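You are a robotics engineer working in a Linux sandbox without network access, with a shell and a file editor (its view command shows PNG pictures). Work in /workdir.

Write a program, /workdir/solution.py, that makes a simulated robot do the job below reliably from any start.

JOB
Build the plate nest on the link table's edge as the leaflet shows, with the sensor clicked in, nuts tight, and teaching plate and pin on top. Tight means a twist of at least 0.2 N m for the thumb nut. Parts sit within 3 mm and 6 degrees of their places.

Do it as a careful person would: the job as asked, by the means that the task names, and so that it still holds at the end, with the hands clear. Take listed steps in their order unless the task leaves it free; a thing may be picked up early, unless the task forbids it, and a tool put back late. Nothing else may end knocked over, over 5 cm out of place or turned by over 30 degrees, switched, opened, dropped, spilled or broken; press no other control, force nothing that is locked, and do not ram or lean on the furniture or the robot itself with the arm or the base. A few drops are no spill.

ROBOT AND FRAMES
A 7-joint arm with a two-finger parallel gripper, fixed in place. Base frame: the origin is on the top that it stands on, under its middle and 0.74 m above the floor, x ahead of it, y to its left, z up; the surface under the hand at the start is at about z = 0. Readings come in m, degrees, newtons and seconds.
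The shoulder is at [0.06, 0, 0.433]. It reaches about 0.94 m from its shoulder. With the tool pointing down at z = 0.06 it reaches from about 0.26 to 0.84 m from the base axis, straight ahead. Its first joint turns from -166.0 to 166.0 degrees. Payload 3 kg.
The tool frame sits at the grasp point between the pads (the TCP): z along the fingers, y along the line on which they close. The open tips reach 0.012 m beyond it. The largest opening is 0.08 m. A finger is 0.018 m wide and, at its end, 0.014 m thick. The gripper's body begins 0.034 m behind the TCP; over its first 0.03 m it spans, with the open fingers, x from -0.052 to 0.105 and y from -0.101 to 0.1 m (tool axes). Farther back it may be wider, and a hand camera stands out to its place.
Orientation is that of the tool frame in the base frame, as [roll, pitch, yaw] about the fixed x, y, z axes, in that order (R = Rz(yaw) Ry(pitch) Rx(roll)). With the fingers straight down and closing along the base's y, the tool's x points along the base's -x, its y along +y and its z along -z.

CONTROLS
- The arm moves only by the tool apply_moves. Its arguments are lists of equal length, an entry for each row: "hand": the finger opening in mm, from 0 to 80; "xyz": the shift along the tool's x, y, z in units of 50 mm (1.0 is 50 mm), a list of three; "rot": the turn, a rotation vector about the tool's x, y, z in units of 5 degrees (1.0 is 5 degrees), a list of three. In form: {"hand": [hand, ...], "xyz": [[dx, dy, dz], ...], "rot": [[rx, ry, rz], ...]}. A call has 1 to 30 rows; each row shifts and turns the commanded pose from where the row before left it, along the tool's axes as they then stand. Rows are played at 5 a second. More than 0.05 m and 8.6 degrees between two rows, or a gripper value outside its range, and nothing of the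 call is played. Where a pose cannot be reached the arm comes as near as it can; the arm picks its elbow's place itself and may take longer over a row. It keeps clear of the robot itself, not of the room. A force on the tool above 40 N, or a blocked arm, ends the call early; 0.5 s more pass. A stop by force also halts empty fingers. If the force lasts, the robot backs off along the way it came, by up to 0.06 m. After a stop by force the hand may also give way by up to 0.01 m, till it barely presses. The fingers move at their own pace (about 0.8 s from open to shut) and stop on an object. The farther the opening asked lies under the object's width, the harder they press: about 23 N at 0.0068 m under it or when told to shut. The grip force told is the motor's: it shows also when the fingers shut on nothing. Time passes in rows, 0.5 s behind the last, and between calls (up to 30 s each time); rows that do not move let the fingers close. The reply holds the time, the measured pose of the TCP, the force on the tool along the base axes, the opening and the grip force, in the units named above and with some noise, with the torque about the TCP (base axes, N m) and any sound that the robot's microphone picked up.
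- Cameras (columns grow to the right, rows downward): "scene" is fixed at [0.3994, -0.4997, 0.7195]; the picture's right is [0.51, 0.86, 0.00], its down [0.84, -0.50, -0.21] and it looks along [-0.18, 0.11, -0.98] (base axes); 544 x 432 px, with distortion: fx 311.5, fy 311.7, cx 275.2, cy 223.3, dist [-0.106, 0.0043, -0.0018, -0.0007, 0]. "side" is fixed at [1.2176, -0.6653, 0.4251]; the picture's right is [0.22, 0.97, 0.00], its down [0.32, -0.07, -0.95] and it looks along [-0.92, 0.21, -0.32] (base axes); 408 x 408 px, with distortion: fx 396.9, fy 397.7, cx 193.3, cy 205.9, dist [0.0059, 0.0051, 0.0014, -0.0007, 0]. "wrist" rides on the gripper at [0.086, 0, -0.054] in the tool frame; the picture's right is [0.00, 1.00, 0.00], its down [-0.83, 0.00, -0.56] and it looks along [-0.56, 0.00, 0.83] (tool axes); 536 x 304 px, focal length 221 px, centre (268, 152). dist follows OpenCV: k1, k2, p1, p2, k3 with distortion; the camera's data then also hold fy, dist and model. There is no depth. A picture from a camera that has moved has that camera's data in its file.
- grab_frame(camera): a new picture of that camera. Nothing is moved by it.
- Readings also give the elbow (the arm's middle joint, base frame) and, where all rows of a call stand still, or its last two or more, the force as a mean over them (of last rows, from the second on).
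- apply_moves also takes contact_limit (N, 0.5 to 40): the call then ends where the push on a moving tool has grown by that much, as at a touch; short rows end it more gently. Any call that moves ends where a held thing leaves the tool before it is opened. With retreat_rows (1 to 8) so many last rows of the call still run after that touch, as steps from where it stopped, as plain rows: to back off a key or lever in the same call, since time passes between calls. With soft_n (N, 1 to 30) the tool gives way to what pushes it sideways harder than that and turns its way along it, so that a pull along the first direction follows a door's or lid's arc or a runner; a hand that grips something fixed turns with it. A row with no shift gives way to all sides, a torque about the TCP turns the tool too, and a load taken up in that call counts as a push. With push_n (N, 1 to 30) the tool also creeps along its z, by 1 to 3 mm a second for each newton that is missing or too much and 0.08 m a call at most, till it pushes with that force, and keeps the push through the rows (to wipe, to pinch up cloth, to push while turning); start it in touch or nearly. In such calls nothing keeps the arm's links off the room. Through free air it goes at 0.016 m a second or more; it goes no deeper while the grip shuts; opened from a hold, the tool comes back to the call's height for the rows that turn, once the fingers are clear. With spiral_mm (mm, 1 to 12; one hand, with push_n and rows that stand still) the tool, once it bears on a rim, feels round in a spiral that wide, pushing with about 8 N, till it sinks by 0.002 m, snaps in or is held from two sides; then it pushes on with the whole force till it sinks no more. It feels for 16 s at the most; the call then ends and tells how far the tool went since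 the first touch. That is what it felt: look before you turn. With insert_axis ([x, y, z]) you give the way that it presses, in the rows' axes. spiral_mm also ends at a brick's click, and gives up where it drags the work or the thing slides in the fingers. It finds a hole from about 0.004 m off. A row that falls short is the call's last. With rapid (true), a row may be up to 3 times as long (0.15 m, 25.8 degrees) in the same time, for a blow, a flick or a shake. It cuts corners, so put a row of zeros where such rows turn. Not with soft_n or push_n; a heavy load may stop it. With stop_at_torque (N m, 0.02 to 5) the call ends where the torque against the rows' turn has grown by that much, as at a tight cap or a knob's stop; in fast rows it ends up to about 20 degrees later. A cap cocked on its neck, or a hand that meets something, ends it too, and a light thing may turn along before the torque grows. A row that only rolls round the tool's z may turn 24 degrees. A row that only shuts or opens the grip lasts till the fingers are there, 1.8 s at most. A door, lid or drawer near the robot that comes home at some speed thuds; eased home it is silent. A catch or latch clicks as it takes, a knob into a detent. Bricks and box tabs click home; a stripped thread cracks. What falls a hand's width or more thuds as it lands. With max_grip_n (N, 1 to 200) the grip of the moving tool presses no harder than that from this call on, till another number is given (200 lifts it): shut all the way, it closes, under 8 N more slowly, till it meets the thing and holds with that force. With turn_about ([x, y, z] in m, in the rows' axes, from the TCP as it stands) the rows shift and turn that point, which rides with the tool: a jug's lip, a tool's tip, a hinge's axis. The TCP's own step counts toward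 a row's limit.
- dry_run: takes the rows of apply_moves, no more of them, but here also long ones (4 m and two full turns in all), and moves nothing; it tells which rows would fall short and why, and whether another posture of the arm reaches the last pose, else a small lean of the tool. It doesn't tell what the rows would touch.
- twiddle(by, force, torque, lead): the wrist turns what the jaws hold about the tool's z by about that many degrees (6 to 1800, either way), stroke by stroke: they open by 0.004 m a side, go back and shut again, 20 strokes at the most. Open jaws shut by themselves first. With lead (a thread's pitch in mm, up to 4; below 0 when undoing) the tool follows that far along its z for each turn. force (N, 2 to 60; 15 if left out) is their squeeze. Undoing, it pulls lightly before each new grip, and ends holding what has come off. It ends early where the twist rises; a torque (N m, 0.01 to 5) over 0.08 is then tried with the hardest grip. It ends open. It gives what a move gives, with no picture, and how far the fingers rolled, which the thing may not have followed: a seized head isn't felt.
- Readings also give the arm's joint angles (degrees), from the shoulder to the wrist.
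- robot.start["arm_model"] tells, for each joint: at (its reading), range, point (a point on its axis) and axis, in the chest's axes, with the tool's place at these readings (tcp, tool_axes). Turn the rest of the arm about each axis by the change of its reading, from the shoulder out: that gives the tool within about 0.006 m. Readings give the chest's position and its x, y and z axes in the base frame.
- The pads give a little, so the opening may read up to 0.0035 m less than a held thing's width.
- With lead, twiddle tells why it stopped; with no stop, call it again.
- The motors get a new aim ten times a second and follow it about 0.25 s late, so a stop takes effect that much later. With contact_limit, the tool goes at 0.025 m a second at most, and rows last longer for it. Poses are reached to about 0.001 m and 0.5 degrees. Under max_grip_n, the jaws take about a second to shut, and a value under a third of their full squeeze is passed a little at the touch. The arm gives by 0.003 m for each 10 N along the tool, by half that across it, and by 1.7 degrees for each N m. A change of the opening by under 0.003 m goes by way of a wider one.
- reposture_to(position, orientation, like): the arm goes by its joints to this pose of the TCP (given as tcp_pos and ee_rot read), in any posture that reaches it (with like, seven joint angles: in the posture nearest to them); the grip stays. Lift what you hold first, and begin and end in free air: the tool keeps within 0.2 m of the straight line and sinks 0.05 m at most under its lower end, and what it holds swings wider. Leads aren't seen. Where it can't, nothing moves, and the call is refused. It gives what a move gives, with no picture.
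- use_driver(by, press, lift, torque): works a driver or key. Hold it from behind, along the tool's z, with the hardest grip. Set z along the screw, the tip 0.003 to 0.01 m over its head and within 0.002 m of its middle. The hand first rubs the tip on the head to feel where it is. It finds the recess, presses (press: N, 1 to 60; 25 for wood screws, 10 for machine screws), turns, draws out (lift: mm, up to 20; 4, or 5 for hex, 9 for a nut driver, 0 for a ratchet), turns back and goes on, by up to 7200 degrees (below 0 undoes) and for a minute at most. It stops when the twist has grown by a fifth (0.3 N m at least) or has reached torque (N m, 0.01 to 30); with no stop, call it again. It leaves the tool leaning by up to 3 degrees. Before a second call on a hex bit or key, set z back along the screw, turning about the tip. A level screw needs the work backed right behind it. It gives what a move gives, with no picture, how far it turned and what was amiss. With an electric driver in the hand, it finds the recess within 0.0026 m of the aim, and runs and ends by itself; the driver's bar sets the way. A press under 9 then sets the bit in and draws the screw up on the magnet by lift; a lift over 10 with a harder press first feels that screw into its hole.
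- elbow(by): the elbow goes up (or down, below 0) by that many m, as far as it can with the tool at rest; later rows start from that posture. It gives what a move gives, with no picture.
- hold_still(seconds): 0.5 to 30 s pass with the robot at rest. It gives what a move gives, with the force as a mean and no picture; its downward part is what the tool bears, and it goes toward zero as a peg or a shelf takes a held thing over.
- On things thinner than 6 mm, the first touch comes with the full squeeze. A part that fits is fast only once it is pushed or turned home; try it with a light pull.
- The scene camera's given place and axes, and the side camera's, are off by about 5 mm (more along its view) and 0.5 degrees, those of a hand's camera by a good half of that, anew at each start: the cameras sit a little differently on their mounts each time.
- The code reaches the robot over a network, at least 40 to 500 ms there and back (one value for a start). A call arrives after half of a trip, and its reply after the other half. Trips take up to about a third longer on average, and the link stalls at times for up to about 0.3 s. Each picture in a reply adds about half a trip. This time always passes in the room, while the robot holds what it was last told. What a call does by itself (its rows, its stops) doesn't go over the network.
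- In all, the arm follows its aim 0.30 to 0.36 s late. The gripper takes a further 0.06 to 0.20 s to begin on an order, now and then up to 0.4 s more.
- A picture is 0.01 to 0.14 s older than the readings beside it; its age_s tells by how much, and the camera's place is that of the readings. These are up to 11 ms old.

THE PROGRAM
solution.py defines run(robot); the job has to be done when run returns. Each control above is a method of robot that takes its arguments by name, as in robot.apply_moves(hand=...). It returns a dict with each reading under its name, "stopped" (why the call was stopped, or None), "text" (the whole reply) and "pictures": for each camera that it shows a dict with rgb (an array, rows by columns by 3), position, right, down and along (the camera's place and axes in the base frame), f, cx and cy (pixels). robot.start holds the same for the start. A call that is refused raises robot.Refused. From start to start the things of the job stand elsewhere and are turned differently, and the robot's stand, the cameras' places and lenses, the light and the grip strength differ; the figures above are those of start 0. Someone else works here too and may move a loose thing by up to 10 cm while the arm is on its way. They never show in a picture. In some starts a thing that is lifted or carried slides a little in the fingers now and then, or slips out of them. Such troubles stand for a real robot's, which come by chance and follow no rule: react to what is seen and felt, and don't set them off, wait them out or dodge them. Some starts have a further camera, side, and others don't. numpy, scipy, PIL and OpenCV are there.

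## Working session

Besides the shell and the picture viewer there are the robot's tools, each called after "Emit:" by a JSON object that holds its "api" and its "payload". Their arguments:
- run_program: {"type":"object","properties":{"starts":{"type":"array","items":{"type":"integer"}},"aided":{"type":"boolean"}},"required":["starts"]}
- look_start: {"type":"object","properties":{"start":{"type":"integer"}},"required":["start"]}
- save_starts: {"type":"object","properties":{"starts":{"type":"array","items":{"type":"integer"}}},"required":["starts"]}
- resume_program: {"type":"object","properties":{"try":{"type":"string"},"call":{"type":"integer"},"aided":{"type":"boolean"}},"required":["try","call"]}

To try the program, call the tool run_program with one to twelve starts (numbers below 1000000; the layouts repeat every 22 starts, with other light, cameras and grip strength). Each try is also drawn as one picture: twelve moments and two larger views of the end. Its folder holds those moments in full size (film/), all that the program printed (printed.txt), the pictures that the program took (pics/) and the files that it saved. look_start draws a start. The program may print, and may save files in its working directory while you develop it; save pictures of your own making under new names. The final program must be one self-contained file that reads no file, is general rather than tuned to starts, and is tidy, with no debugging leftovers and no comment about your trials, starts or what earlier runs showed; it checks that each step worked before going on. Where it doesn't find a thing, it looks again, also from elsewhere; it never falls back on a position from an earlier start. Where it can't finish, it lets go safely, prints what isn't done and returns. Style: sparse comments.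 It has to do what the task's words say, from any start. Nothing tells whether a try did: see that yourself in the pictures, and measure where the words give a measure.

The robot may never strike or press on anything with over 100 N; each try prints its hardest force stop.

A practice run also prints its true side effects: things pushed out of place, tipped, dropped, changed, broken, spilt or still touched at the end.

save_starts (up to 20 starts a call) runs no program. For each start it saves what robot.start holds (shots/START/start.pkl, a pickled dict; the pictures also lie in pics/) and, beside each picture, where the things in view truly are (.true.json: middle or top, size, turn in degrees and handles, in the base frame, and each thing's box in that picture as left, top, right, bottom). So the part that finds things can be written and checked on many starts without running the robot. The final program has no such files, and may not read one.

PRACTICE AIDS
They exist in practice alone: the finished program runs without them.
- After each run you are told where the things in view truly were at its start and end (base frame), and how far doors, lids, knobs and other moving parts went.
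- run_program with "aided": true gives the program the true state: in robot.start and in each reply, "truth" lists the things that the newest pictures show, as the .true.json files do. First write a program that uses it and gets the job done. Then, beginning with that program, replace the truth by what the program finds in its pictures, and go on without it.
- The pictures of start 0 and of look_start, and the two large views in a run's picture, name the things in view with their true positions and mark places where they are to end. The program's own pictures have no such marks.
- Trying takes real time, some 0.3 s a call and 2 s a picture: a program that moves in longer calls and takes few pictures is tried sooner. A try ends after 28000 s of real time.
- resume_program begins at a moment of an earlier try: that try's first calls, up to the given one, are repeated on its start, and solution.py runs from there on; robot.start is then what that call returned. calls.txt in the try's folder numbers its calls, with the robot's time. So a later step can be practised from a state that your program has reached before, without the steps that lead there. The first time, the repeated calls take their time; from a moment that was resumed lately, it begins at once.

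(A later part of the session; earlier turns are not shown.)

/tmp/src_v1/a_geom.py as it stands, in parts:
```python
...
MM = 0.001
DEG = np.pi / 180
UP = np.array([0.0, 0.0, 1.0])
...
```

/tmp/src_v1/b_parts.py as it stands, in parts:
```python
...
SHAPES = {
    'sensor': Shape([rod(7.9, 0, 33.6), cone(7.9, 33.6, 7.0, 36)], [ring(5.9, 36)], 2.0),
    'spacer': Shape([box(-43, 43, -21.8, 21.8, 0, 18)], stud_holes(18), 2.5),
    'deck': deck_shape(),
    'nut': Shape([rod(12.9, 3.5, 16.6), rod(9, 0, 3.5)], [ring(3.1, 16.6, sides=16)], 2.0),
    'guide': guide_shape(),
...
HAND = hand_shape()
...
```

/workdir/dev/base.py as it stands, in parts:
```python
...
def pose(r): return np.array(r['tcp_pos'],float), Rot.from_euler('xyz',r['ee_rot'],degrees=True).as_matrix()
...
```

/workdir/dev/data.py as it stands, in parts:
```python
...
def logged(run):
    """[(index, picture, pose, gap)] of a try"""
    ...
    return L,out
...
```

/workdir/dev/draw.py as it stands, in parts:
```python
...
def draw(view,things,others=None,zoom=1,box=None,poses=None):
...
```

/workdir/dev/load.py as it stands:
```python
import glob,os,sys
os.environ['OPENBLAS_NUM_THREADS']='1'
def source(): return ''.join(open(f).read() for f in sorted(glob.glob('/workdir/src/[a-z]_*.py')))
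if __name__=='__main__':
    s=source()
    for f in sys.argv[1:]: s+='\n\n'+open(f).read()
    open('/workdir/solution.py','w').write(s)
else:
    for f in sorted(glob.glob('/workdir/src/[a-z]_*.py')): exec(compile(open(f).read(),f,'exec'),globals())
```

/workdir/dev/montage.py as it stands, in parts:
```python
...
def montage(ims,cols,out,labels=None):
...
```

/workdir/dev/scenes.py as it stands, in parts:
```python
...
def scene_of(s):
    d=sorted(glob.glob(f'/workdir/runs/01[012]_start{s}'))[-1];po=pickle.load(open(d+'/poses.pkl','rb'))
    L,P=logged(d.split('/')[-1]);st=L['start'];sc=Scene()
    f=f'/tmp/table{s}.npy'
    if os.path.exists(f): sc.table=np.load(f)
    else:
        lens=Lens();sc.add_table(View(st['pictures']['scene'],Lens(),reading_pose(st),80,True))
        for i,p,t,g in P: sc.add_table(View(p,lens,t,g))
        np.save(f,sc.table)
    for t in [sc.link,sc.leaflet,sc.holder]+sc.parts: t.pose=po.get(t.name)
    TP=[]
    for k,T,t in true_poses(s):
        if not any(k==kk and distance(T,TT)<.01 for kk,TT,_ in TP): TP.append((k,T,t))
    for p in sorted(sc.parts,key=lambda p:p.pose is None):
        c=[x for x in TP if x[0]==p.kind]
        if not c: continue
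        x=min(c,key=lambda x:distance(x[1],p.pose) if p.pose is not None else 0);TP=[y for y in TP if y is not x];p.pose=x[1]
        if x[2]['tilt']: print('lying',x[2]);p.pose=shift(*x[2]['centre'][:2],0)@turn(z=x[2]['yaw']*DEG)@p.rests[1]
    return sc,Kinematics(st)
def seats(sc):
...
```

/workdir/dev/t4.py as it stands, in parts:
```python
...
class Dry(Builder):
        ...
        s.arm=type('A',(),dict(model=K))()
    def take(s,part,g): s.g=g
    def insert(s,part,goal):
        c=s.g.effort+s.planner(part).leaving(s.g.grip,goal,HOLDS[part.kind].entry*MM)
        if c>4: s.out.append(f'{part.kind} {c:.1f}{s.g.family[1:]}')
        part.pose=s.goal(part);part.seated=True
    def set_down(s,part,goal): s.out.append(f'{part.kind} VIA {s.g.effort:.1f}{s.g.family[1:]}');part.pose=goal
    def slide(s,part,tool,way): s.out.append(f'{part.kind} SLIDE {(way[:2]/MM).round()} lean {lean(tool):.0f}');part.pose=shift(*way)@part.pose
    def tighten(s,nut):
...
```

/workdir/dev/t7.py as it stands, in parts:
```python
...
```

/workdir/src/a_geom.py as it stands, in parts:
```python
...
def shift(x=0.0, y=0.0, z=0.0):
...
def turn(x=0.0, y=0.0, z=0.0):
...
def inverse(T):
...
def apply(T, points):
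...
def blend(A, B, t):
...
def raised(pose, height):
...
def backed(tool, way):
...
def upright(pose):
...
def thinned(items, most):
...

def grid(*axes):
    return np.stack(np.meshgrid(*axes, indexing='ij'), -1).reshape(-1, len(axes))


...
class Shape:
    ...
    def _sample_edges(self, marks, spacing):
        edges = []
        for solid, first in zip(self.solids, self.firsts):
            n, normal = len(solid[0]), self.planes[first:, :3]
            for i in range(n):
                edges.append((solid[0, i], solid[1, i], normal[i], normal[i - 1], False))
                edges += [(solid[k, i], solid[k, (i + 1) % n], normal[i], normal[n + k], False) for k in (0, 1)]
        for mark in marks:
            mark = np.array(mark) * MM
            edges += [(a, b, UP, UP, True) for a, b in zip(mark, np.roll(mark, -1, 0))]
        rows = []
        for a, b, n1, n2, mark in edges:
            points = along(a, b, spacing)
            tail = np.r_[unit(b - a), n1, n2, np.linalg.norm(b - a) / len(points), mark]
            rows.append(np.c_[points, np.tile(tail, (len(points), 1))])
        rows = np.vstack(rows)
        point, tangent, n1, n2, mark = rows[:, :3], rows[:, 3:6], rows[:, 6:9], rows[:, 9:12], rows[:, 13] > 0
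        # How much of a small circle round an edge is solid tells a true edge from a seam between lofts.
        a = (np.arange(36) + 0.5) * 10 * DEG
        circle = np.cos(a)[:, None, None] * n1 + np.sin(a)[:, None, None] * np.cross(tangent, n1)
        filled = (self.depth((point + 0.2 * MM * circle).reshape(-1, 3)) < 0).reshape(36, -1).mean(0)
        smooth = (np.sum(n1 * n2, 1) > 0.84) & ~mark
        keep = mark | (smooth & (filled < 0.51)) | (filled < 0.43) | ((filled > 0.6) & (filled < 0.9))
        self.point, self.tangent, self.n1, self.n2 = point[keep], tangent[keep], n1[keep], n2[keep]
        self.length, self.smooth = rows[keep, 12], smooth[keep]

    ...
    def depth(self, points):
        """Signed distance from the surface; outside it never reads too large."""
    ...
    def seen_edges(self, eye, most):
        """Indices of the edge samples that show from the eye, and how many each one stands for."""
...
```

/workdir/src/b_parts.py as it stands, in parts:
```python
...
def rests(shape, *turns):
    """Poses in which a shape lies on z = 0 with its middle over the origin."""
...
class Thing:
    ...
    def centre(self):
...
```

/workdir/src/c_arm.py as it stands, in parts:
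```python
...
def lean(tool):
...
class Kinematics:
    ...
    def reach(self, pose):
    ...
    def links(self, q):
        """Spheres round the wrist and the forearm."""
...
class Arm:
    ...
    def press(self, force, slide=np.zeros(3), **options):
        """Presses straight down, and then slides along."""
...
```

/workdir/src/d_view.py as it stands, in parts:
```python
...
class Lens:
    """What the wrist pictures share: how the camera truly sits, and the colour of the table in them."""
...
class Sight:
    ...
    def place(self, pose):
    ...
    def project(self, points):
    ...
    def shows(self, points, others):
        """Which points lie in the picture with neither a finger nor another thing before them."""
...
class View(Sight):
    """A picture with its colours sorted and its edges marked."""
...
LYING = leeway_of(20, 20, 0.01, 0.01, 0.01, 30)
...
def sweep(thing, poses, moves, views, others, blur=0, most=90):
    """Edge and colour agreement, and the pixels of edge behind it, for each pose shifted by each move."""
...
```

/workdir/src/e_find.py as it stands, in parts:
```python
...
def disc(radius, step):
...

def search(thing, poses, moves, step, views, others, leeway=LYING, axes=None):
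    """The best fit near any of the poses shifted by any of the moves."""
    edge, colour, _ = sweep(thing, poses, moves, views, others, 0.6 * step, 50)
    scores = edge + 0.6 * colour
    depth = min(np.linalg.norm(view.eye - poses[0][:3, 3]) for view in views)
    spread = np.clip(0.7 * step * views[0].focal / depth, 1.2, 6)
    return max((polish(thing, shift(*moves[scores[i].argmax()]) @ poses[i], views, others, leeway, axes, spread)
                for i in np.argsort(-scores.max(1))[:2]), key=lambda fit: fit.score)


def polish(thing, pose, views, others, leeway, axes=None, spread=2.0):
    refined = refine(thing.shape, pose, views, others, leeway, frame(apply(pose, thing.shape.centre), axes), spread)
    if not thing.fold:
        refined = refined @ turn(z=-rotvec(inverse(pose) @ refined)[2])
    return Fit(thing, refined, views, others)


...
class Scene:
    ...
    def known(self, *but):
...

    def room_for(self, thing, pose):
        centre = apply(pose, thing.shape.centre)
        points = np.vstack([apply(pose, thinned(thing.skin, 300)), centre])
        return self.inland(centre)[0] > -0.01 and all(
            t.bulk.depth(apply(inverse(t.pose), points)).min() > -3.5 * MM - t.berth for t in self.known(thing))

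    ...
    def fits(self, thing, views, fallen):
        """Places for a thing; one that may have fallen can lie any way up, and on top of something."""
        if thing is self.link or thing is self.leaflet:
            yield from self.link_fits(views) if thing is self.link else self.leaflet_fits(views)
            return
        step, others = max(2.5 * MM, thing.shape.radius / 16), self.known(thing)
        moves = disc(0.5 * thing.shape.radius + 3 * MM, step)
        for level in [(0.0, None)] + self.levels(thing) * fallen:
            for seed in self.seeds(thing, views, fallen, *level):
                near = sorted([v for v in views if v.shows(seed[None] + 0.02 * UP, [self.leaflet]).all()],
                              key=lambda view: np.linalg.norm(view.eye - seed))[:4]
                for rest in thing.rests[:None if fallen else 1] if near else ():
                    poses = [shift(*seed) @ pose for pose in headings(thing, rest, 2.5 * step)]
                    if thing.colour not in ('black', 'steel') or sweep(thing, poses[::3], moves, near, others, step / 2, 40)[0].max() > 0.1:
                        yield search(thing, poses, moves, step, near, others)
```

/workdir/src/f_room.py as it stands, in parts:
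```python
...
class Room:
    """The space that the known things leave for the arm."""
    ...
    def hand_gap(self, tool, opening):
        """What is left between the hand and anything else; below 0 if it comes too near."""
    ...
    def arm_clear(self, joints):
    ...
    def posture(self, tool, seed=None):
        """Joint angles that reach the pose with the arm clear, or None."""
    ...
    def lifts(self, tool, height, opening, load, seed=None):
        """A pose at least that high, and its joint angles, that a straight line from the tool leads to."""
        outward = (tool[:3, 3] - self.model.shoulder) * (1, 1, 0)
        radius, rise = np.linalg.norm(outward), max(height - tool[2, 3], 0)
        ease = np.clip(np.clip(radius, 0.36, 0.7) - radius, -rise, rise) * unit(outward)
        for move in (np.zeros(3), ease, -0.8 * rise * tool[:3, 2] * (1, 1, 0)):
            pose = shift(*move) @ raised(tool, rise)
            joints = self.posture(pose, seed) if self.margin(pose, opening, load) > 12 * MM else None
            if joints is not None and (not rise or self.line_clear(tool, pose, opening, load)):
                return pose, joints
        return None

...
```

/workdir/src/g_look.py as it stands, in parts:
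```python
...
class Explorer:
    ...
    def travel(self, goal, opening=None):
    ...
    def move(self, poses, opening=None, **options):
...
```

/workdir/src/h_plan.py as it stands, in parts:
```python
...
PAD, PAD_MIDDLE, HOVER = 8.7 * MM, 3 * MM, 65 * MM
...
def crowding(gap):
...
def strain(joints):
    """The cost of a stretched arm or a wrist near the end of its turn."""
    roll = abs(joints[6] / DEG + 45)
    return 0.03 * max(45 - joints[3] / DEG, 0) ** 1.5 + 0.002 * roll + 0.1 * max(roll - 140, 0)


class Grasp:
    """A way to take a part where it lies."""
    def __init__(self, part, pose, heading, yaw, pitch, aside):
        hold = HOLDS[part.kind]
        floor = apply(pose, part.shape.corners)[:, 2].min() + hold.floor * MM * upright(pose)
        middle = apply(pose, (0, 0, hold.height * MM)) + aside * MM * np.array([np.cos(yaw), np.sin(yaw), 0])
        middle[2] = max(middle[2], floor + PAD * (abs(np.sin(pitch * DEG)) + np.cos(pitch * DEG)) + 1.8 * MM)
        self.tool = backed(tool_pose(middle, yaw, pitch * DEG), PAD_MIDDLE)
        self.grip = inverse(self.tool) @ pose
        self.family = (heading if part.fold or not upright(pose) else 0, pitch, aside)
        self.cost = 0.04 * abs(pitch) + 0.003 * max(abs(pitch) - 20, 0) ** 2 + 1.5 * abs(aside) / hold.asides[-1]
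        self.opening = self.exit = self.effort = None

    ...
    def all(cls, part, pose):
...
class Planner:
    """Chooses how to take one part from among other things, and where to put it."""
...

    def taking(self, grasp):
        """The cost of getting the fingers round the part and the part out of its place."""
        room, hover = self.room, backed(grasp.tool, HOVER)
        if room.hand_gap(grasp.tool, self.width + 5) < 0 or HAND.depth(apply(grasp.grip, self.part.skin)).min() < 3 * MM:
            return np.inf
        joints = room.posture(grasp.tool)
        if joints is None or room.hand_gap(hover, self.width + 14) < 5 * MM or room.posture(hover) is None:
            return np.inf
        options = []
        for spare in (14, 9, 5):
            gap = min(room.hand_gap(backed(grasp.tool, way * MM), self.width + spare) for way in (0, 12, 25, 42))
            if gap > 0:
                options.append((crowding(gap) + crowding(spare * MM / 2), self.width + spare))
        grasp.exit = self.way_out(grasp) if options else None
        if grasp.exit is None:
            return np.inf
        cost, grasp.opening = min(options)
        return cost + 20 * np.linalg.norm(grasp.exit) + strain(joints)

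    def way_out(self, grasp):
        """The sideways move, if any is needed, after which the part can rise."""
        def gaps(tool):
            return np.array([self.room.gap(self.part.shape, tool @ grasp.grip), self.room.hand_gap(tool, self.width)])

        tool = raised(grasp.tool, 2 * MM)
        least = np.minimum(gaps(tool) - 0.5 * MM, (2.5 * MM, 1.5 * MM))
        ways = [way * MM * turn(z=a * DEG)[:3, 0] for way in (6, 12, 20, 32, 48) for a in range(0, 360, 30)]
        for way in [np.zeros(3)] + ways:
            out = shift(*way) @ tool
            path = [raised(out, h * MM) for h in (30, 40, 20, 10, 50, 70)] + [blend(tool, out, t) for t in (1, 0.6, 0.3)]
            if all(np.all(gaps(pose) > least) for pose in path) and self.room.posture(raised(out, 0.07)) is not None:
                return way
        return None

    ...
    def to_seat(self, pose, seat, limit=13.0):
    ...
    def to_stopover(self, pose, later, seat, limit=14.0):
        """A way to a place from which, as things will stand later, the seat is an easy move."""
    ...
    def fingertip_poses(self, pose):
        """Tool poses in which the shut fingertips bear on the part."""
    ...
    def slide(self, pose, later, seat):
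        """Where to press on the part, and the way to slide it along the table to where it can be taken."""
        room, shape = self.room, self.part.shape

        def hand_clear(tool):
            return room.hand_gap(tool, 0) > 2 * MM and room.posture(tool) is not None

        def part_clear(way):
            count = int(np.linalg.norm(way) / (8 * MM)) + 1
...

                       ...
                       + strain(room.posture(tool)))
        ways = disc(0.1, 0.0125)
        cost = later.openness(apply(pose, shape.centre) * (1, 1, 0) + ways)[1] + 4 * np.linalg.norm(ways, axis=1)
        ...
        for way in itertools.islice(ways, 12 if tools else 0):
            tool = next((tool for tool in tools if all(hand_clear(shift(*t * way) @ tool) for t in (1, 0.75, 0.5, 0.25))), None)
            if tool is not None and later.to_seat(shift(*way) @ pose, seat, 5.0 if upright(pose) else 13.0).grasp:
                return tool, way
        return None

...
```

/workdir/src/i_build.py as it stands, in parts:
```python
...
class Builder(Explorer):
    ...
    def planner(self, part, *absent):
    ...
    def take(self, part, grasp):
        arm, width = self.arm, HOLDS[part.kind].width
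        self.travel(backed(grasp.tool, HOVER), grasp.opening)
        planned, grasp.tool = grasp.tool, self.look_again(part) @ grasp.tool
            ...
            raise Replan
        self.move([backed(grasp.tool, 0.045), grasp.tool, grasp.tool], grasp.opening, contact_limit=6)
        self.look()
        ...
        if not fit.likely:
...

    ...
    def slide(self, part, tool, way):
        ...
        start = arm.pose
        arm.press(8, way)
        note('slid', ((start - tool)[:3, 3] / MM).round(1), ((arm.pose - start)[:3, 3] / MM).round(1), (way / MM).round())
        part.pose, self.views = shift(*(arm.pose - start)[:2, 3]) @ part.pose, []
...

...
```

```bash
cd /workdir && cat > dev/t9.py <<'E'
from scenes import *
sc,K=scene_of(11);S=seats(sc)
p=[p for p in sc.parts if p.name=='second nut'][0]
P=Planner(sc,K,p);R=P.room
for a in (3,6):
  g=Grasp(p,p.pose,0,80*DEG,5,a)
  for dx in (0,.02,.04):
   for w in (0,25,42,65,100,150,200,250):
    t=shift(x=dx*min(1,w/42))@raised(g.tool,w*MM);q=K.reach(t)
    if q is None: print(a,dx,w,None);continue
    c,r=K.links(q)
    print(a,dx,w,round(R.hand_gap(t,35)/MM,1),np.degrees(q).round(),[((t.bulk.depth(apply(inverse(t.pose),c))-r)/MM).round().astype(int).tolist()[:5] for t in (sc.stand,sc.leaflet)])
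E
python3 dev/t9.py | head -30
```

```text
3 0 0 1.7 [-68.  45.   1. 166.  -5. -28.  37.] [[24, 27, 4, 20, 62], [95, 22, 31, 3, 35]]
3 0 25 1.7 [-68.  39.   1. 170.  -5. -24.  38.] [[23, 27, 14, 15, 52], [95, 21, 31, 7, 48]]
3 0 42 2.4 [-68.  34.   1. 172.  -6. -22.  38.] [[23, 28, 29, 10, 44], [95, 21, 31, 11, 68]]
3 0 65 None
3 0 100 2.7 [-49.  16.   5. 167.  93.   3. -37.] [[137, 33, 68, 50, 105], [112, 95, 31, 81, 127]]
3 0 150 None
3 0 200 None
3 0 250 None
3 0.02 0 1.7 [-68.  45.   1. 166.  -5. -28.  37.] [[24, 27, 4, 20, 62], [95, 22, 31, 3, 35]]
3 0.02 25 3.9 [-66.  38.   1. 169.  -6. -23.  40.] [[28, 34, 15, 17, 53], [96, 18, 32, 9, 51]]
3 0.02 42 5.9 [-65.  33.   1. 171.  -7. -20.  43.] [[30, 39, 29, 15, 45], [97, 16, 32, 13, 62]]
3 0.02 65 None
3 0.02 100 7.2 [-45.  16.   5. 167.  89.   3. -30.] [[139, 35, 84, 52, 106], [125, 98, 38, 89, 134]]
3 0.02 150 None
3 0.02 200 None
3 0.02 250 None
3 0.04 0 1.7 [-68.  45.   1. 166.  -5. -28.  37.] [[24, 27, 4, 20, 62], [95, 22, 31, 3, 35]]
3 0.04 25 6.0 [-64.  38.   1. 168.  -6. -23.  43.] [[32, 40, 16, 20, 53], [98, 16, 33, 10, 59]]
3 0.04 42 9.6 [-61.  33.   2. 170.  -7. -19.  47.] [[39, 47, 29, 19, 46], [99, 11, 33, 14, 72]]
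3 0.04 65 9.5 [-65.  26.   6. 172.  -3. -14.  44.] [[43, 41, 52, 13, 71], [101, 18, 35, 22, 84]]
3 0.04 100 10.6 [-43.  16.   5. 166.  84.   3. -22.] [[140, 39, 88, 53, 106], [136, 99, 49, 96, 140]]
3 0.04 150 None
3 0.04 200 None
3 0.04 250 None
6 0 0 1.7 [-67.  46.   1. 167.  -5. -28.  38.] [[21, 25, 4, 18, 61], [98, 24, 34, 6, 36]]
6 0 25 1.7 [-68.  39.   1. 170.  -5. -25.  38.] [[21, 25, 12, 13, 51], [98, 23, 34, 10, 47]]
6 0 42 5.4 [-68.  34.   1. 172.  -6. -22.  38.] [[20, 26, 29, 9, 44], [98, 23, 34, 13, 67]]
6 0 65 None
6 0 100 5.7 [-47.  16.   4. 167.  95.   3. -38.] [[137, 32, 69, 50, 105], [112, 98, 34, 82, 129]]
6 0 150 None
```

```bash
cd /workdir && python3 - <<'E'
p='src/h_plan.py';s=open(p).read()
old=s[s.index("    def taking(self, grasp):"):s.index("    def way_out(self, grasp):")]
new='''    def taking(self, grasp):
        """The cost of getting the fingers round the part and the part out of its place."""
        room = self.room
        if room.hand_gap(grasp.tool, self.width + 5) < 0 or HAND.depth(apply(grasp.grip, self.part.skin)).min() < 3 * MM:
            return np.inf
        joints = room.posture(grasp.tool)
        cost = np.inf if joints is None else self.way_in(grasp)
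        grasp.exit = self.way_out(grasp) if cost < np.inf else None
        return np.inf if grasp.exit is None else cost + 20 * np.linalg.norm(grasp.exit) + strain(joints)

    def way_in(self, grasp):
        """Chooses the opening and two poses to come by, along the fingers or else from the side; gives the cost."""
        room, tool = self.room, grasp.tool
        over = apply(tool @ grasp.grip, self.part.shape.corners)[:, 2].max() - tool[2, 3] + 0.018
        ways = [(0, backed(tool, HOVER), backed(tool, 0.045))]
        ways += [(3, shift(*way) @ raised(tool, HOVER), raised(tool, over)) for way in compass(0.05, 8)]
        for extra, hover, knee in ways:
            if room.hand_gap(hover, self.width + 14) > 5 * MM and all(room.posture(pose) is not None for pose in (hover, knee)):
                path = [blend(tool, knee, t) for t in (0, 0.3, 0.6, 1)] + [blend(knee, hover, 0.5)]
                gaps = [(min(room.hand_gap(pose, self.width + spare) for pose in path), spare) for spare in (14, 9, 5)]
                options = [(crowding(gap) + crowding(spare * MM / 2), self.width + spare) for gap, spare in gaps if gap > 0]
                if options:
                    cost, grasp.opening = min(options)
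                    grasp.approach = [inverse(tool) @ hover, inverse(tool) @ knee]
                    return cost + extra
        return np.inf

'''
s=s.replace(old,new)
s=s.replace("self.opening = self.exit = self.effort = None","self.opening = self.approach = self.exit = self.effort = None")
s=s.replace("ways = [way * MM * turn(z=a * DEG)[:3, 0] for way in (6, 12, 20, 32, 48) for a in range(0, 360, 30)]","ways = [way for length in (6, 12, 20, 32, 48) for way in compass(length * MM, 12)]")
s=s.replace("for t in (1, 0.75, 0.5, 0.25))), None)","for t in np.linspace(1, 0.1, 8))), None)").replace("ways = disc(0.1, 0.0125)","ways = disc(0.2, 0.0125)")
s=s.replace("return 0.03 * max(45 - joints[3] / DEG, 0) ** 1.5 + 0.002 * roll","return 0.03 * max(45 - joints[3] / DEG, 0) ** 1.5 + 0.3 * max(-26 - joints[5] / DEG, 0) + 0.002 * roll")
open(p,'w').write(s)
p='src/a_geom.py';s=open(p).read()
s=s.replace("def grid(*axes):",'''def compass(length, count):
    return [length * turn(z=2 * np.pi * i / count)[:3, 0] for i in range(count)]


def grid(*axes):''')
open(p,'w').write(s)
p='src/f_room.py';s=open(p).read()
s=s.replace("for move in (np.zeros(3), ease, -0.8 * rise * tool[:3, 2] * (1, 1, 0)):","for move in [np.zeros(3), ease, -0.8 * rise * tool[:3, 2] * (1, 1, 0)] + compass(0.7 * rise, 8 * (rise > 0.05)):")
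open(p,'w').write(s)
p='src/i_build.py';s=open(p).read()
s=s.replace("self.travel(backed(grasp.tool, HOVER), grasp.opening)","self.travel(grasp.tool @ grasp.approach[0], grasp.opening)")
s=s.replace("self.move([backed(grasp.tool, 0.045), grasp.tool, grasp.tool], grasp.opening, contact_limit=6)","self.move([grasp.tool @ grasp.approach[1], grasp.tool, grasp.tool], grasp.opening, contact_limit=6)")
s=s.replace("        arm.press(8, way)\n","        arm.press(8, way * min(1, 0.1 / np.linalg.norm(way)))\n")
open(p,'w').write(s)
p='dev/t4.py';s=open(p).read()
s=s.replace("part.pose=shift(*way)@part.pose","part.pose=shift(*way*min(1,.1/np.linalg.norm(way)))@part.pose")
s=s.replace("    def take(s,part,g): s.g=g\n","""    def take(s,part,g):
        s.g=g;R=s.planner(part).room
        if not R.lifts(g.tool@g.approach[0],.34,g.opening,None): s.out.append(part.kind+' NOLIFT')
""")
open(p,'w').write(s)
E
python3 dev/t4.py 11 & python3 dev/t4.py 20; wait; python3 - <<'E'
import sys;sys.path.insert(0,'dev')
import cv2,glob
from montage import montage
f=sorted(glob.glob('/workdir/runs/011_start14/pics/*wrist.png'))
montage([cv2.imread(x) for x in f[1:10]],3,'/workdir/view/m.png',[x[-13:-4] for x in f[1:10]])
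E
```

```text
11 41s guide VIA 0.9(5, 0); |; nut 8.1(5, 3)
20 48s guide VIA 3.6(20, -11); |; deck SLIDE [ 112. -162.] lean 0; deck SLIDE [  75. -138.] lean 0
```

View /workdir/view/m.png

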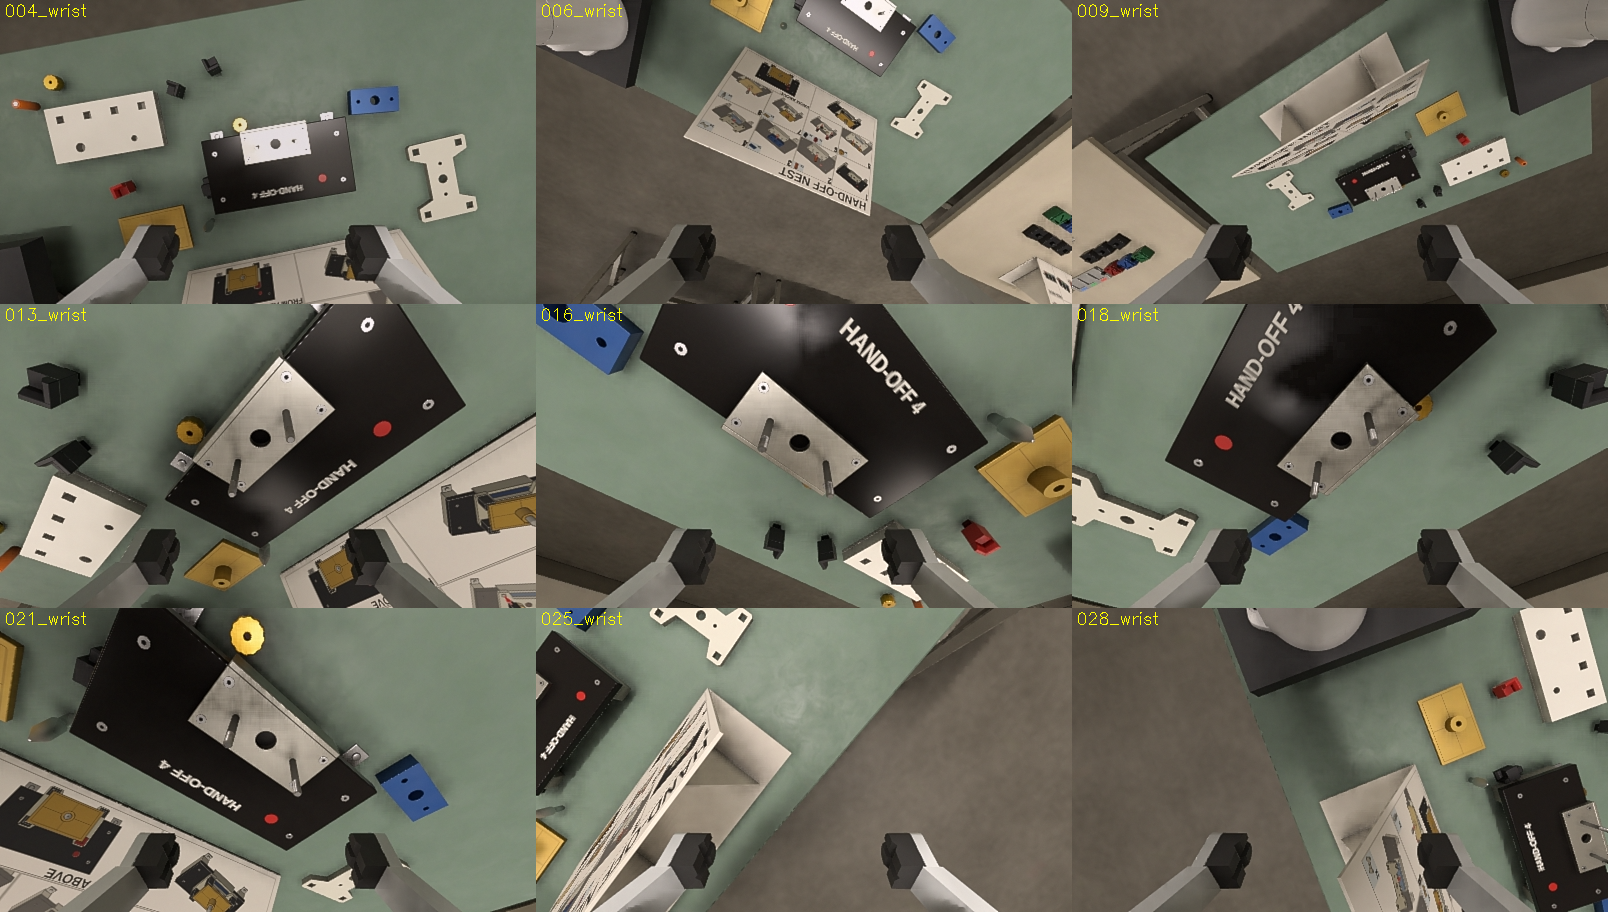

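```bash
cd /workdir && cat > dev/t9.py <<'E'
from scenes import *
import builtins
builtins.note=lambda *a:None
from draw import draw
from montage import montage
sc,K=scene_of(14);L,P=logged('011_start14');lens=Lens()
import re
m=re.search(r'mount \[(.*?)\] \[(.*?)\]',open('runs/011_start14/notes.txt').read());lens.mount=np.r_[np.array(m[1].split(),float)*MM,np.array(m[2].split(),float)*DEG]
V=[View(p,lens,t,g) for i,p,t,g in P]
p=[p for p in sc.parts if p.pose is not None and not upright(p.pose)][0];print(p);c=p.centre;p.pose=None
t0=time.time()
F=sorted(sc.fits(p,V,True),key=lambda f:-f.score);print(time.time()-t0)
for f in F[:8]: print(f,f.likely,f.sure,sc.room_for(p,f.pose),f.pose[:3,2].round(2),f.pose[2,:2].round())
F=[f for f in F if np.linalg.norm(apply(f.pose,p.shape.centre)-c)<.03];p.pose=F[0].pose;np.save('/tmp/l14.npy',p.pose)
near=sorted([v for v in V if v.shows(p.centre[None]+.01*UP,sc.known(p))[0]],key=lambda v:np.linalg.norm(v.eye-c))[:6]
montage([draw(v,[p],sc.known(),6,(v.project(p.centre[None])[0],30)) for v in near],6,'view/m.png')
E
python3 dev/t9.py
```

```text
lying {'name': 'corner guide', 'centre': [0.415, 0.238, 0.011], 'size': [0.022, 0.022, 0.043], 'yaw': -70.0, 'tilt': 90, 'foot_top_z': [0.0, 0.022], 'box': [153, 208, 167, 224]}
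third black guide
25.178715229034424
e0.37 c0.94 px173 at [446.5 241.2  10.9] up0.00 True False False [-0.99 -0.11  0.  ] [0. 1.]
e0.31 c0.94 px179 at [446.7 239.2  10.9] up0.00 True False False [-1.   -0.08  0.  ] [1. 0.]
e0.26 c0.96 px208 at [411.7 259.5  10.9] up-0.00 True False True [ 0.17 -0.98 -0.  ] [-1. -0.]
e0.21 c0.89 px208 at [469.  315.3  -0. ] up1.00 True False False [ 0. -0.  1.] [0. 0.]
e0.18 c0.96 px271 at [420.  215.8  10.9] up0.00 True False True [-0.21  0.98  0.  ] [ 0. -1.]
e0.16 c0.90 px148 at [453.2 310.4  10.9] up-0.00 True False False [ 0.99  0.15 -0.  ] [-0.  1.]
e0.12 c0.95 px1180 at [617.8 269.4  55.8] up0.00 False False True [-0.01  1.    0.  ] [0. 1.]
e0.16 c0.73 px272 at [489.6 325.6  10.9] up-0.00 True False True [ 0.99 -0.17 -0.  ] [0. 1.]
```

View /workdir/view/m.png

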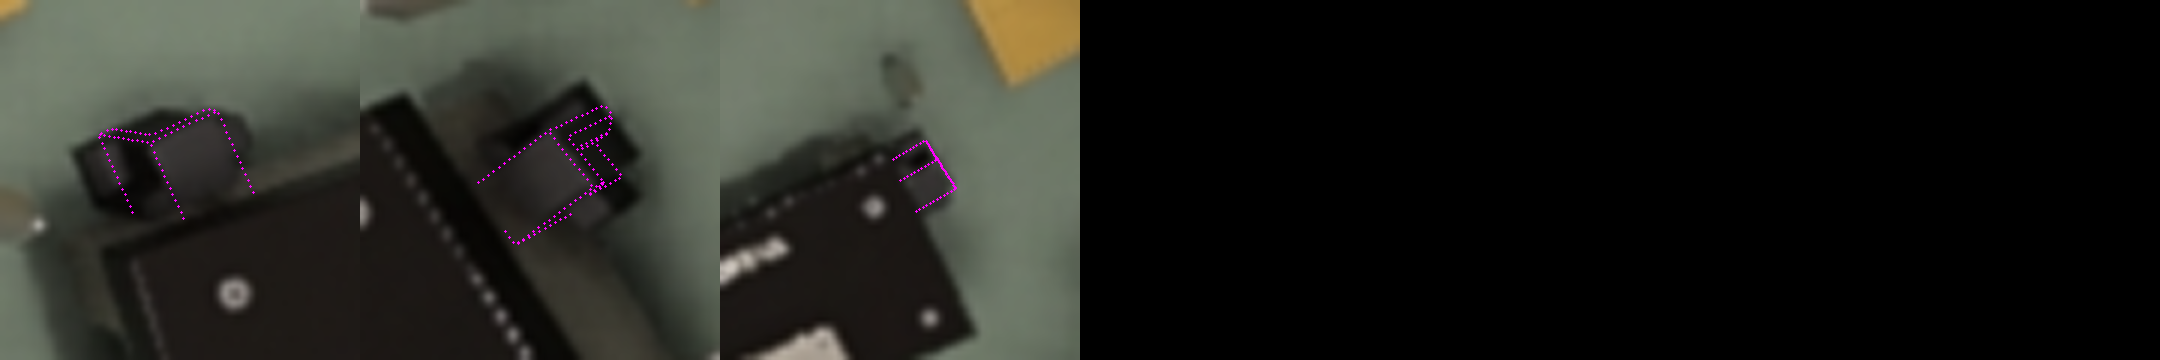

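```bash
cd /workdir && python3 - <<'E'
p='src/e_find.py';s=open(p).read()
old=s[s.index("def search("):s.index("def polish(")]
new='''def search(thing, poses, moves, step, views, others, leeway=LYING, axes=None, possible=None):
    """The best fit near any of the poses shifted by any of the moves."""
    edge, colour, _ = sweep(thing, poses, moves, views, others, 0.6 * step, 50)
    scores = edge + 0.6 * colour
    depth = min(np.linalg.norm(view.eye - poses[0][:3, 3]) for view in views)
    spread = np.clip(0.7 * step * views[0].focal / depth, 1.2, 6)
    ranked = [shift(*moves[scores[i].argmax()]) @ poses[i] for i in np.argsort(-scores.max(1))[:8]]
    best = list(itertools.islice(filter(possible or np.any, ranked), 2)) or ranked[:1]
    return max((polish(thing, pose, views, others, leeway, axes, spread) for pose in best), key=lambda fit: fit.score)


'''
s=s.replace(old,new)
s=s.replace("yield search(thing, poses, moves, step, near, others)","yield search(thing, poses, moves, step, near, others, possible=functools.partial(self.room_for, thing))")
open(p,'w').write(s)
p='dev/scenes.py';s=open(p).read()
s=s.replace("print('lying',x[2]);p.pose=shift(*x[2]['centre'][:2],0)@turn(z=x[2]['yaw']*DEG)@p.rests[1]","p.pose=np.load('/workdir/dev/l14.npy')")
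open(p,'w').write(s)
s=open('dev/t9.py').read().replace("F=[f for f in F if np.linalg.norm(apply(f.pose,p.shape.centre)-c)<.03]","F=[f for f in F if sc.room_for(p,f.pose)]").replace('/tmp/l14.npy','dev/l14.npy')
open('dev/t9.py','w').write(s)
E
cp /tmp/l14.npy dev/l14.npy; python3 dev/t9.py; python3 dev/t7.py 14:thirdblack; python3 dev/t4.py 14
```

```text
third black guide
22.58144783973694
e0.32 c0.81 px181 at [483.1 315.8  10.9] up0.00 True False True [1.   0.08 0.  ] [-0.  1.]
e0.26 c0.96 px208 at [411.7 259.5  10.9] up-0.00 True False True [ 0.17 -0.98 -0.  ] [-1. -0.]
e0.28 c0.82 px90 at [500.8 312.1  10.9] up0.00 True False True [-1.  0.  0.] [0. 1.]
e0.24 c0.83 px85 at [455.8 313.8  10.9] up-0.00 True False True [ 1.   -0.08 -0.  ] [ 1. -0.]
e0.21 c0.89 px208 at [469.  315.3  -0. ] up1.00 True False False [ 0. -0.  1.] [0. 0.]
e0.18 c0.96 px271 at [420.  215.8  10.9] up0.00 True False True [-0.21  0.98  0.  ] [ 0. -1.]
e0.19 c0.90 px370 at [413.6 258.5  10.9] up0.00 True False True [-0.05 -1.    0.  ] [0. 1.]
e0.16 c0.90 px291 at [410.2 269.2  10.9] up0.00 True False True [ 0.1  -0.99  0.  ] [1. 0.]
14:thirdblack [0.504 0.318 0.011] [('hand:link table,sensor,spacer,deck,first nut,', 45), ('hand:link table,spacer,deck,first nut,second ', 12), ('hand:link table,spacer,deck,second nut,first ', 12), ('hand:link table,sensor,spacer,deck,second nut', 11), ('hand:link table,deck,first black guide,second', 10), ('hand:link table,spacer,deck,first black guide', 6), ('hand:link table,deck,first black guide', 2)]
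   press [('hand:link table,sensor,spacer,deck,first nut,', 54), ('hand:link table,spacer,deck,second nut,first ', 23), ('hand:link table,sensor,spacer,deck,second nut', 13), ('hand:link table,spacer,deck,first nut,second ', 5), ('hand:link table,spacer,deck,second nut,second', 5), ('hand:link table,spacer,deck,second nut,red gu', 2), ('hand:link table,spacer,deck,second black guid', 2), ('hand:link table,deck,second black guide', 2)]
14 21s nut VIA 2.9(20, 0); |; deck SLIDE [-50.  88.] lean 12; deck 4.7(-20, 10); THIRD BLACK GUIDE NONETraceback (most recent call last):
  File "/workdir/dev/t9.py", line 16, in <module>
    montage([draw(v,[p],sc.known(),6,(v.project(p.centre[None])[0],30)) for v in near],6,'view/m.png')
    ~~~~~~~^^^^^^^^^^^^^^^^^^^^^^^^^^^^^^^^^^^^^^^^^^^^^^^^^^^^^^^^^^^^^^^^^^^^^^^^^^^^^^^^^^^^^^^^^^^
  File "/workdir/dev/montage.py", line 3, in montage
    h=max(i.shape[0] for i in ims);w=max(i.shape[1] for i in ims)
ValueError: max() iterable argument is empty
```

View /workdir/view/m.png

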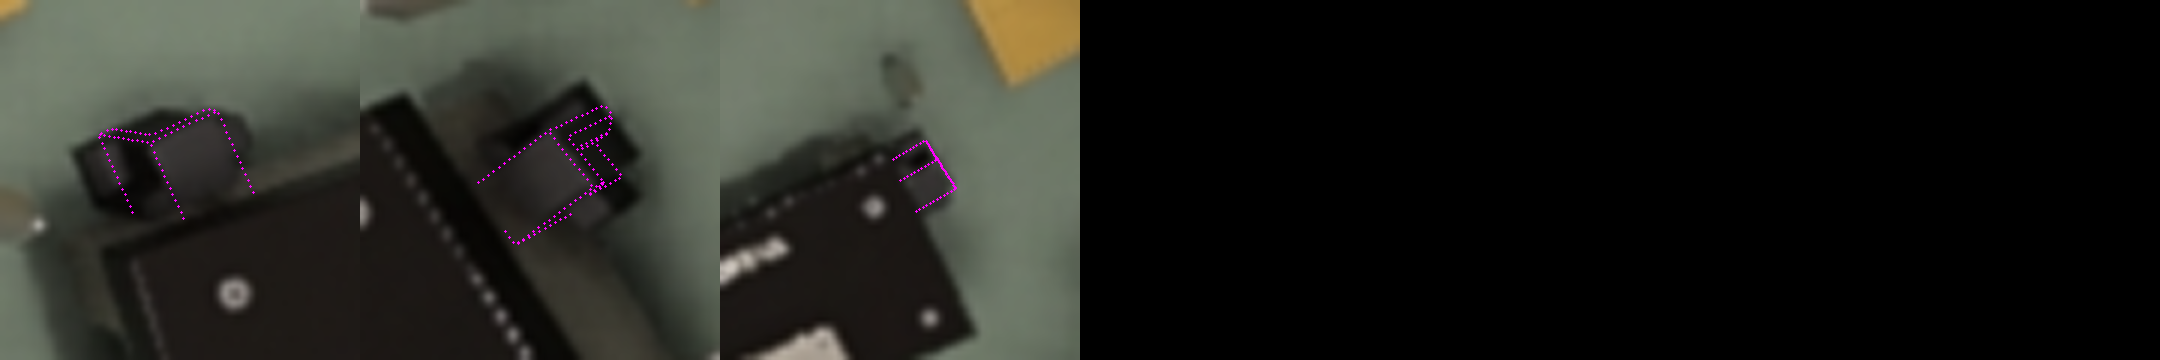

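```bash
cd /workdir && python3 - <<'E'
p='src/e_find.py';s=open(p).read()
s=s.replace('''    def room_for(self, thing, pose):
        centre = apply(pose, thing.shape.centre)
        points = np.vstack([apply(pose, thinned(thing.skin, 300)), centre])
''','''    def room_for(self, thing, pose):
        """Whether a thing could lie there: on the table, in nothing else and not right under the link table's top."""
        centre = apply(pose, thing.shape.centre)
        points = np.vstack([apply(pose, thinned(thing.skin, 300)), centre, np.maximum(centre, (-np.inf, -np.inf, 0.038))])
''')
open(p,'w').write(s)
E
python3 dev/t9.py; python3 dev/t7.py 14:thirdblack; python3 dev/t4.py 14
```

```text
third black guide
24.372995376586914
e0.26 c0.96 px208 at [411.7 259.5  10.9] up-0.00 True False True [ 0.17 -0.98 -0.  ] [-1. -0.]
e0.21 c0.89 px208 at [469.  315.3  -0. ] up1.00 True False False [ 0. -0.  1.] [0. 0.]
e0.18 c0.96 px271 at [420.  215.8  10.9] up0.00 True False True [-0.21  0.98  0.  ] [ 0. -1.]
e0.19 c0.90 px370 at [413.6 258.5  10.9] up0.00 True False True [-0.05 -1.    0.  ] [0. 1.]
e0.16 c0.90 px148 at [453.2 310.4  10.9] up-0.00 True False False [ 0.99  0.15 -0.  ] [-0.  1.]
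e0.16 c0.90 px291 at [410.2 269.2  10.9] up0.00 True False True [ 0.1  -0.99  0.  ] [1. 0.]
e0.12 c0.95 px1180 at [617.8 269.4  55.8] up0.00 False False True [-0.01  1.    0.  ] [0. 1.]
e0.16 c0.73 px272 at [489.6 325.6  10.9] up-0.00 True False False [ 0.99 -0.17 -0.  ] [0. 1.]
14:thirdblack [0.415 0.238 0.011] [('hand:link table,spacer,deck,second nut,first ', 42), ('hand:link table,deck,first black guide', 14), ('hand:link table,pin', 14), ('hand:link table,deck,first black guide,pin', 8), ('hand:link table,spacer,deck,first black guide', 4), ('hand:link table,deck', 4), ('hand:link table,deck,pin', 4), ('hand:link table,spacer,deck,second nut,second', 4)]
   press [('hand:link table', 27), ('hand:link table,deck,first black guide', 19), ('hand:link table,deck', 11), ('hand:link table,spacer,deck,second nut,first ', 11), ('hand:link table,spacer,deck,first black guide', 9), ('hand:link table,deck,first black guide,second', 9), ('hand:link table,first black guide', 6), ('hand:link table,deck,second nut,first black g', 3)]
14 30s nut VIA 2.4(20, 0); |; deck SLIDE [-50.  88.] lean 12; deck 4.7(-20, 10); THIRD BLACK GUIDE NONE
```

View /workdir/view/m.png

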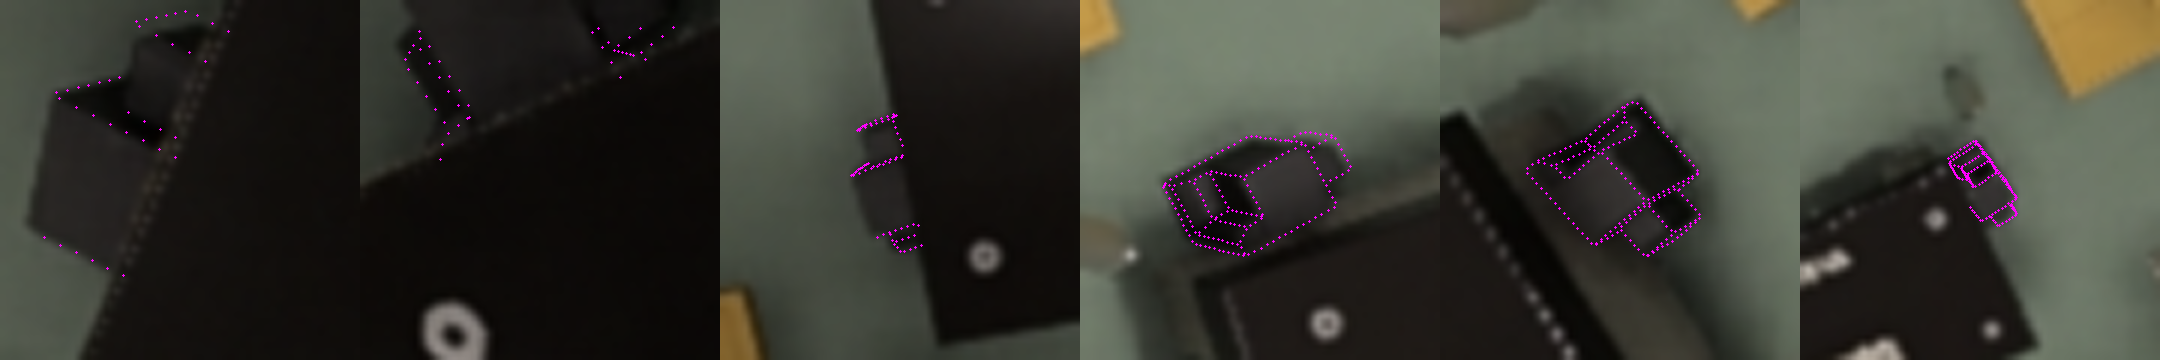

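```bash
cd /workdir && cat > dev/t10.py <<'E'
from load import *
g=SHAPES['guide']
v=np.abs(g.tangent[:,2])>.99
import collections
print(collections.Counter(map(tuple,(g.point[v][:,:2]/MM).round(1).tolist())))
T=np.load('dev/l14.npy');print(T.round(3))
for eye in ([.5,.25,.2],[.45,.15,.3],[.35,.25,.2]):
    i,_=g.seen_edges(apply(inverse(T),eye),600);i=i[v[i]]
    print(collections.Counter(map(tuple,(g.point[i][:,:2]/MM).round(1).tolist())))
E
python3 dev/t10.py
```

```text
Counter({(10.9, 10.9): 20, (10.9, -10.9): 15, (-10.9, 10.9): 15, (-10.9, -10.9): 10, (-5.9, -5.9): 6, (5.9, -5.9): 6, (5.9, 5.9): 6, (-5.9, 5.9): 6, (3.1, 3.1): 6, (3.1, -10.9): 3, (-10.9, 3.1): 3})
[[-0.     0.985  0.174  0.412]
 [ 0.     0.174 -0.985  0.259]
 [-1.    -0.    -0.     0.011]
 [ 0.     0.     0.     1.   ]]
Counter({(10.9, 10.9): 20, (-10.9, 10.9): 15, (5.9, 5.9): 6, (-5.9, 5.9): 6, (3.1, -10.9): 3, (-10.9, 3.1): 3})
Counter({(10.9, 10.9): 20, (-10.9, 10.9): 15, (-5.9, 5.9): 5, (5.9, 5.9): 3, (3.1, -10.9): 3, (-10.9, 3.1): 3})
Counter({(10.9, -10.9): 15, (-10.9, 10.9): 15, (-10.9, -10.9): 10, (-5.9, -5.9): 6, (5.9, -5.9): 6, (-5.9, 5.9): 6, (3.1, 3.1): 4, (3.1, -10.9): 3, (-10.9, 3.1): 3})
```

```bash
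cd /workdir && sed -i 's/normal\[i\], normal\[i - 1\], False/normal[i], normal[(i - 1) % n], False/' src/a_geom.py && python3 dev/t9.py && cat > dev/t10.py <<'E'
from scenes import *
import collections
sc,K=scene_of(14);p=[p for p in sc.parts if not upright(p.pose)][0];S=seats(sc)
P=Planner(sc,K,p);room=P.room;pose=p.pose
def why(tool,op):
    g=P.room.hand_gap(tool,op)
    if g<0: return 'hand:'+','.join(t.name for t in P.room.things if Room([t],K).hand_gap(tool,op)<0)[:40]
    q=K.reach(tool)
    if q is None: return 'ik'
    if not P.room.arm_clear(q): return 'arm'
C=collections.Counter()
for t in P.fingertip_poses(pose):
    C[why(t,0) or 'ok']+=1
    if not why(t,0): print(round(lean(t)),round(room.hand_gap(t,0)/MM,1),round(Room([p],K).hand_gap(raised(t,3*MM),0)/MM,1),round(room.hand_gap(raised(t,.03),0)/MM,1),round(room.hand_gap(backed(t,HOVER),0)/MM,1))
print(C)
for way in ([-.05,0,0],[-.06,.03,0],[-.03,.05,0]):
    pl=P.to_seat(shift(*way)@pose,S[p],20);print(way,pl.cost,pl.grasp and pl.grasp.family)
    pl=P.to_stopover(shift(*way)@pose,P,S[p],20);print(pl.cost,pl.grasp and pl.grasp.family)
E
python3 dev/t10.py
```

```text
third black guide
23.421121835708618
e0.36 c0.96 px268 at [412.4 259.2  10.9] up-0.00 True True True [ 0.12 -0.99 -0.  ] [-1. -0.]
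e0.18 c0.96 px271 at [420.  215.8  10.9] up0.00 True False True [-0.21  0.98  0.  ] [ 0. -1.]
e0.19 c0.90 px370 at [413.6 258.5  10.9] up0.00 True False True [-0.05 -1.    0.  ] [0. 1.]
e0.16 c0.90 px291 at [410.2 269.2  10.9] up0.00 True False True [ 0.1  -0.99  0.  ] [1. 0.]
e0.19 c0.75 px245 at [487.1 326.1  10.9] up-0.00 True False True [ 0.98 -0.19 -0.  ] [-0.  1.]
e0.12 c0.95 px1180 at [617.8 269.4  55.8] up0.00 False False True [-0.01  1.    0.  ] [0. 1.]
e0.06 c0.97 px1569 at [451.9 292.1  55.8] up0.00 False False True [1. 0. 0.] [-1. -0.]
e0.08 c0.87 px179 at [496.9 308.5  10.9] up-0.00 False False False [-0.98  0.22 -0.  ] [ 1. -0.]
0 1.6 2.3 6.2 17.0
0 1.6 2.3 6.2 17.0
12 5.4 2.0 12.3 17.0
12 0.2 1.8 6.0 17.0
12 5.4 2.0 12.3 17.0
12 0.2 1.8 6.0 17.0
Counter({'hand:link table': 97, 'ok': 6, 'hand:link table,pin': 5})
[-0.05, 0, 0] inf None
inf None
[-0.06, 0.03, 0] inf None
inf None
[-0.03, 0.05, 0] inf None
inf None
```

View /workdir/view/m.png

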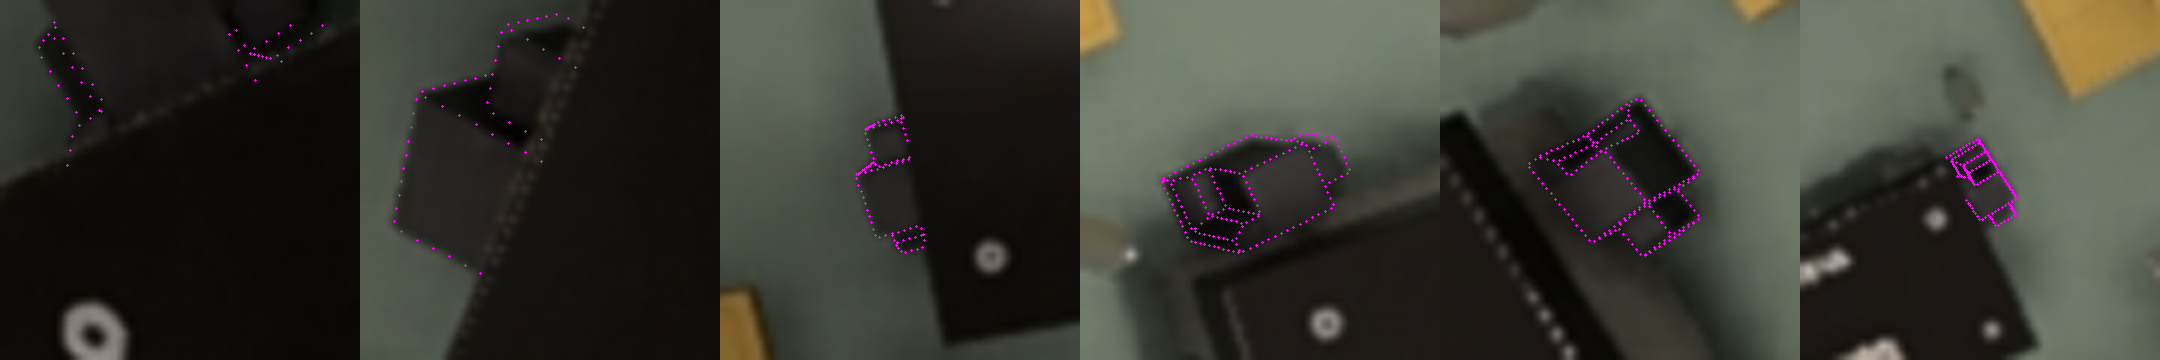

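```bash
cd /workdir && python3 dev/load.py dev/rec.py && python3 -c "
import ast;ast.parse(open('solution.py').read())" && python3 -m pyflakes solution.py 2>&1 | head
```

```text
python3.13: No module named pyflakes
```

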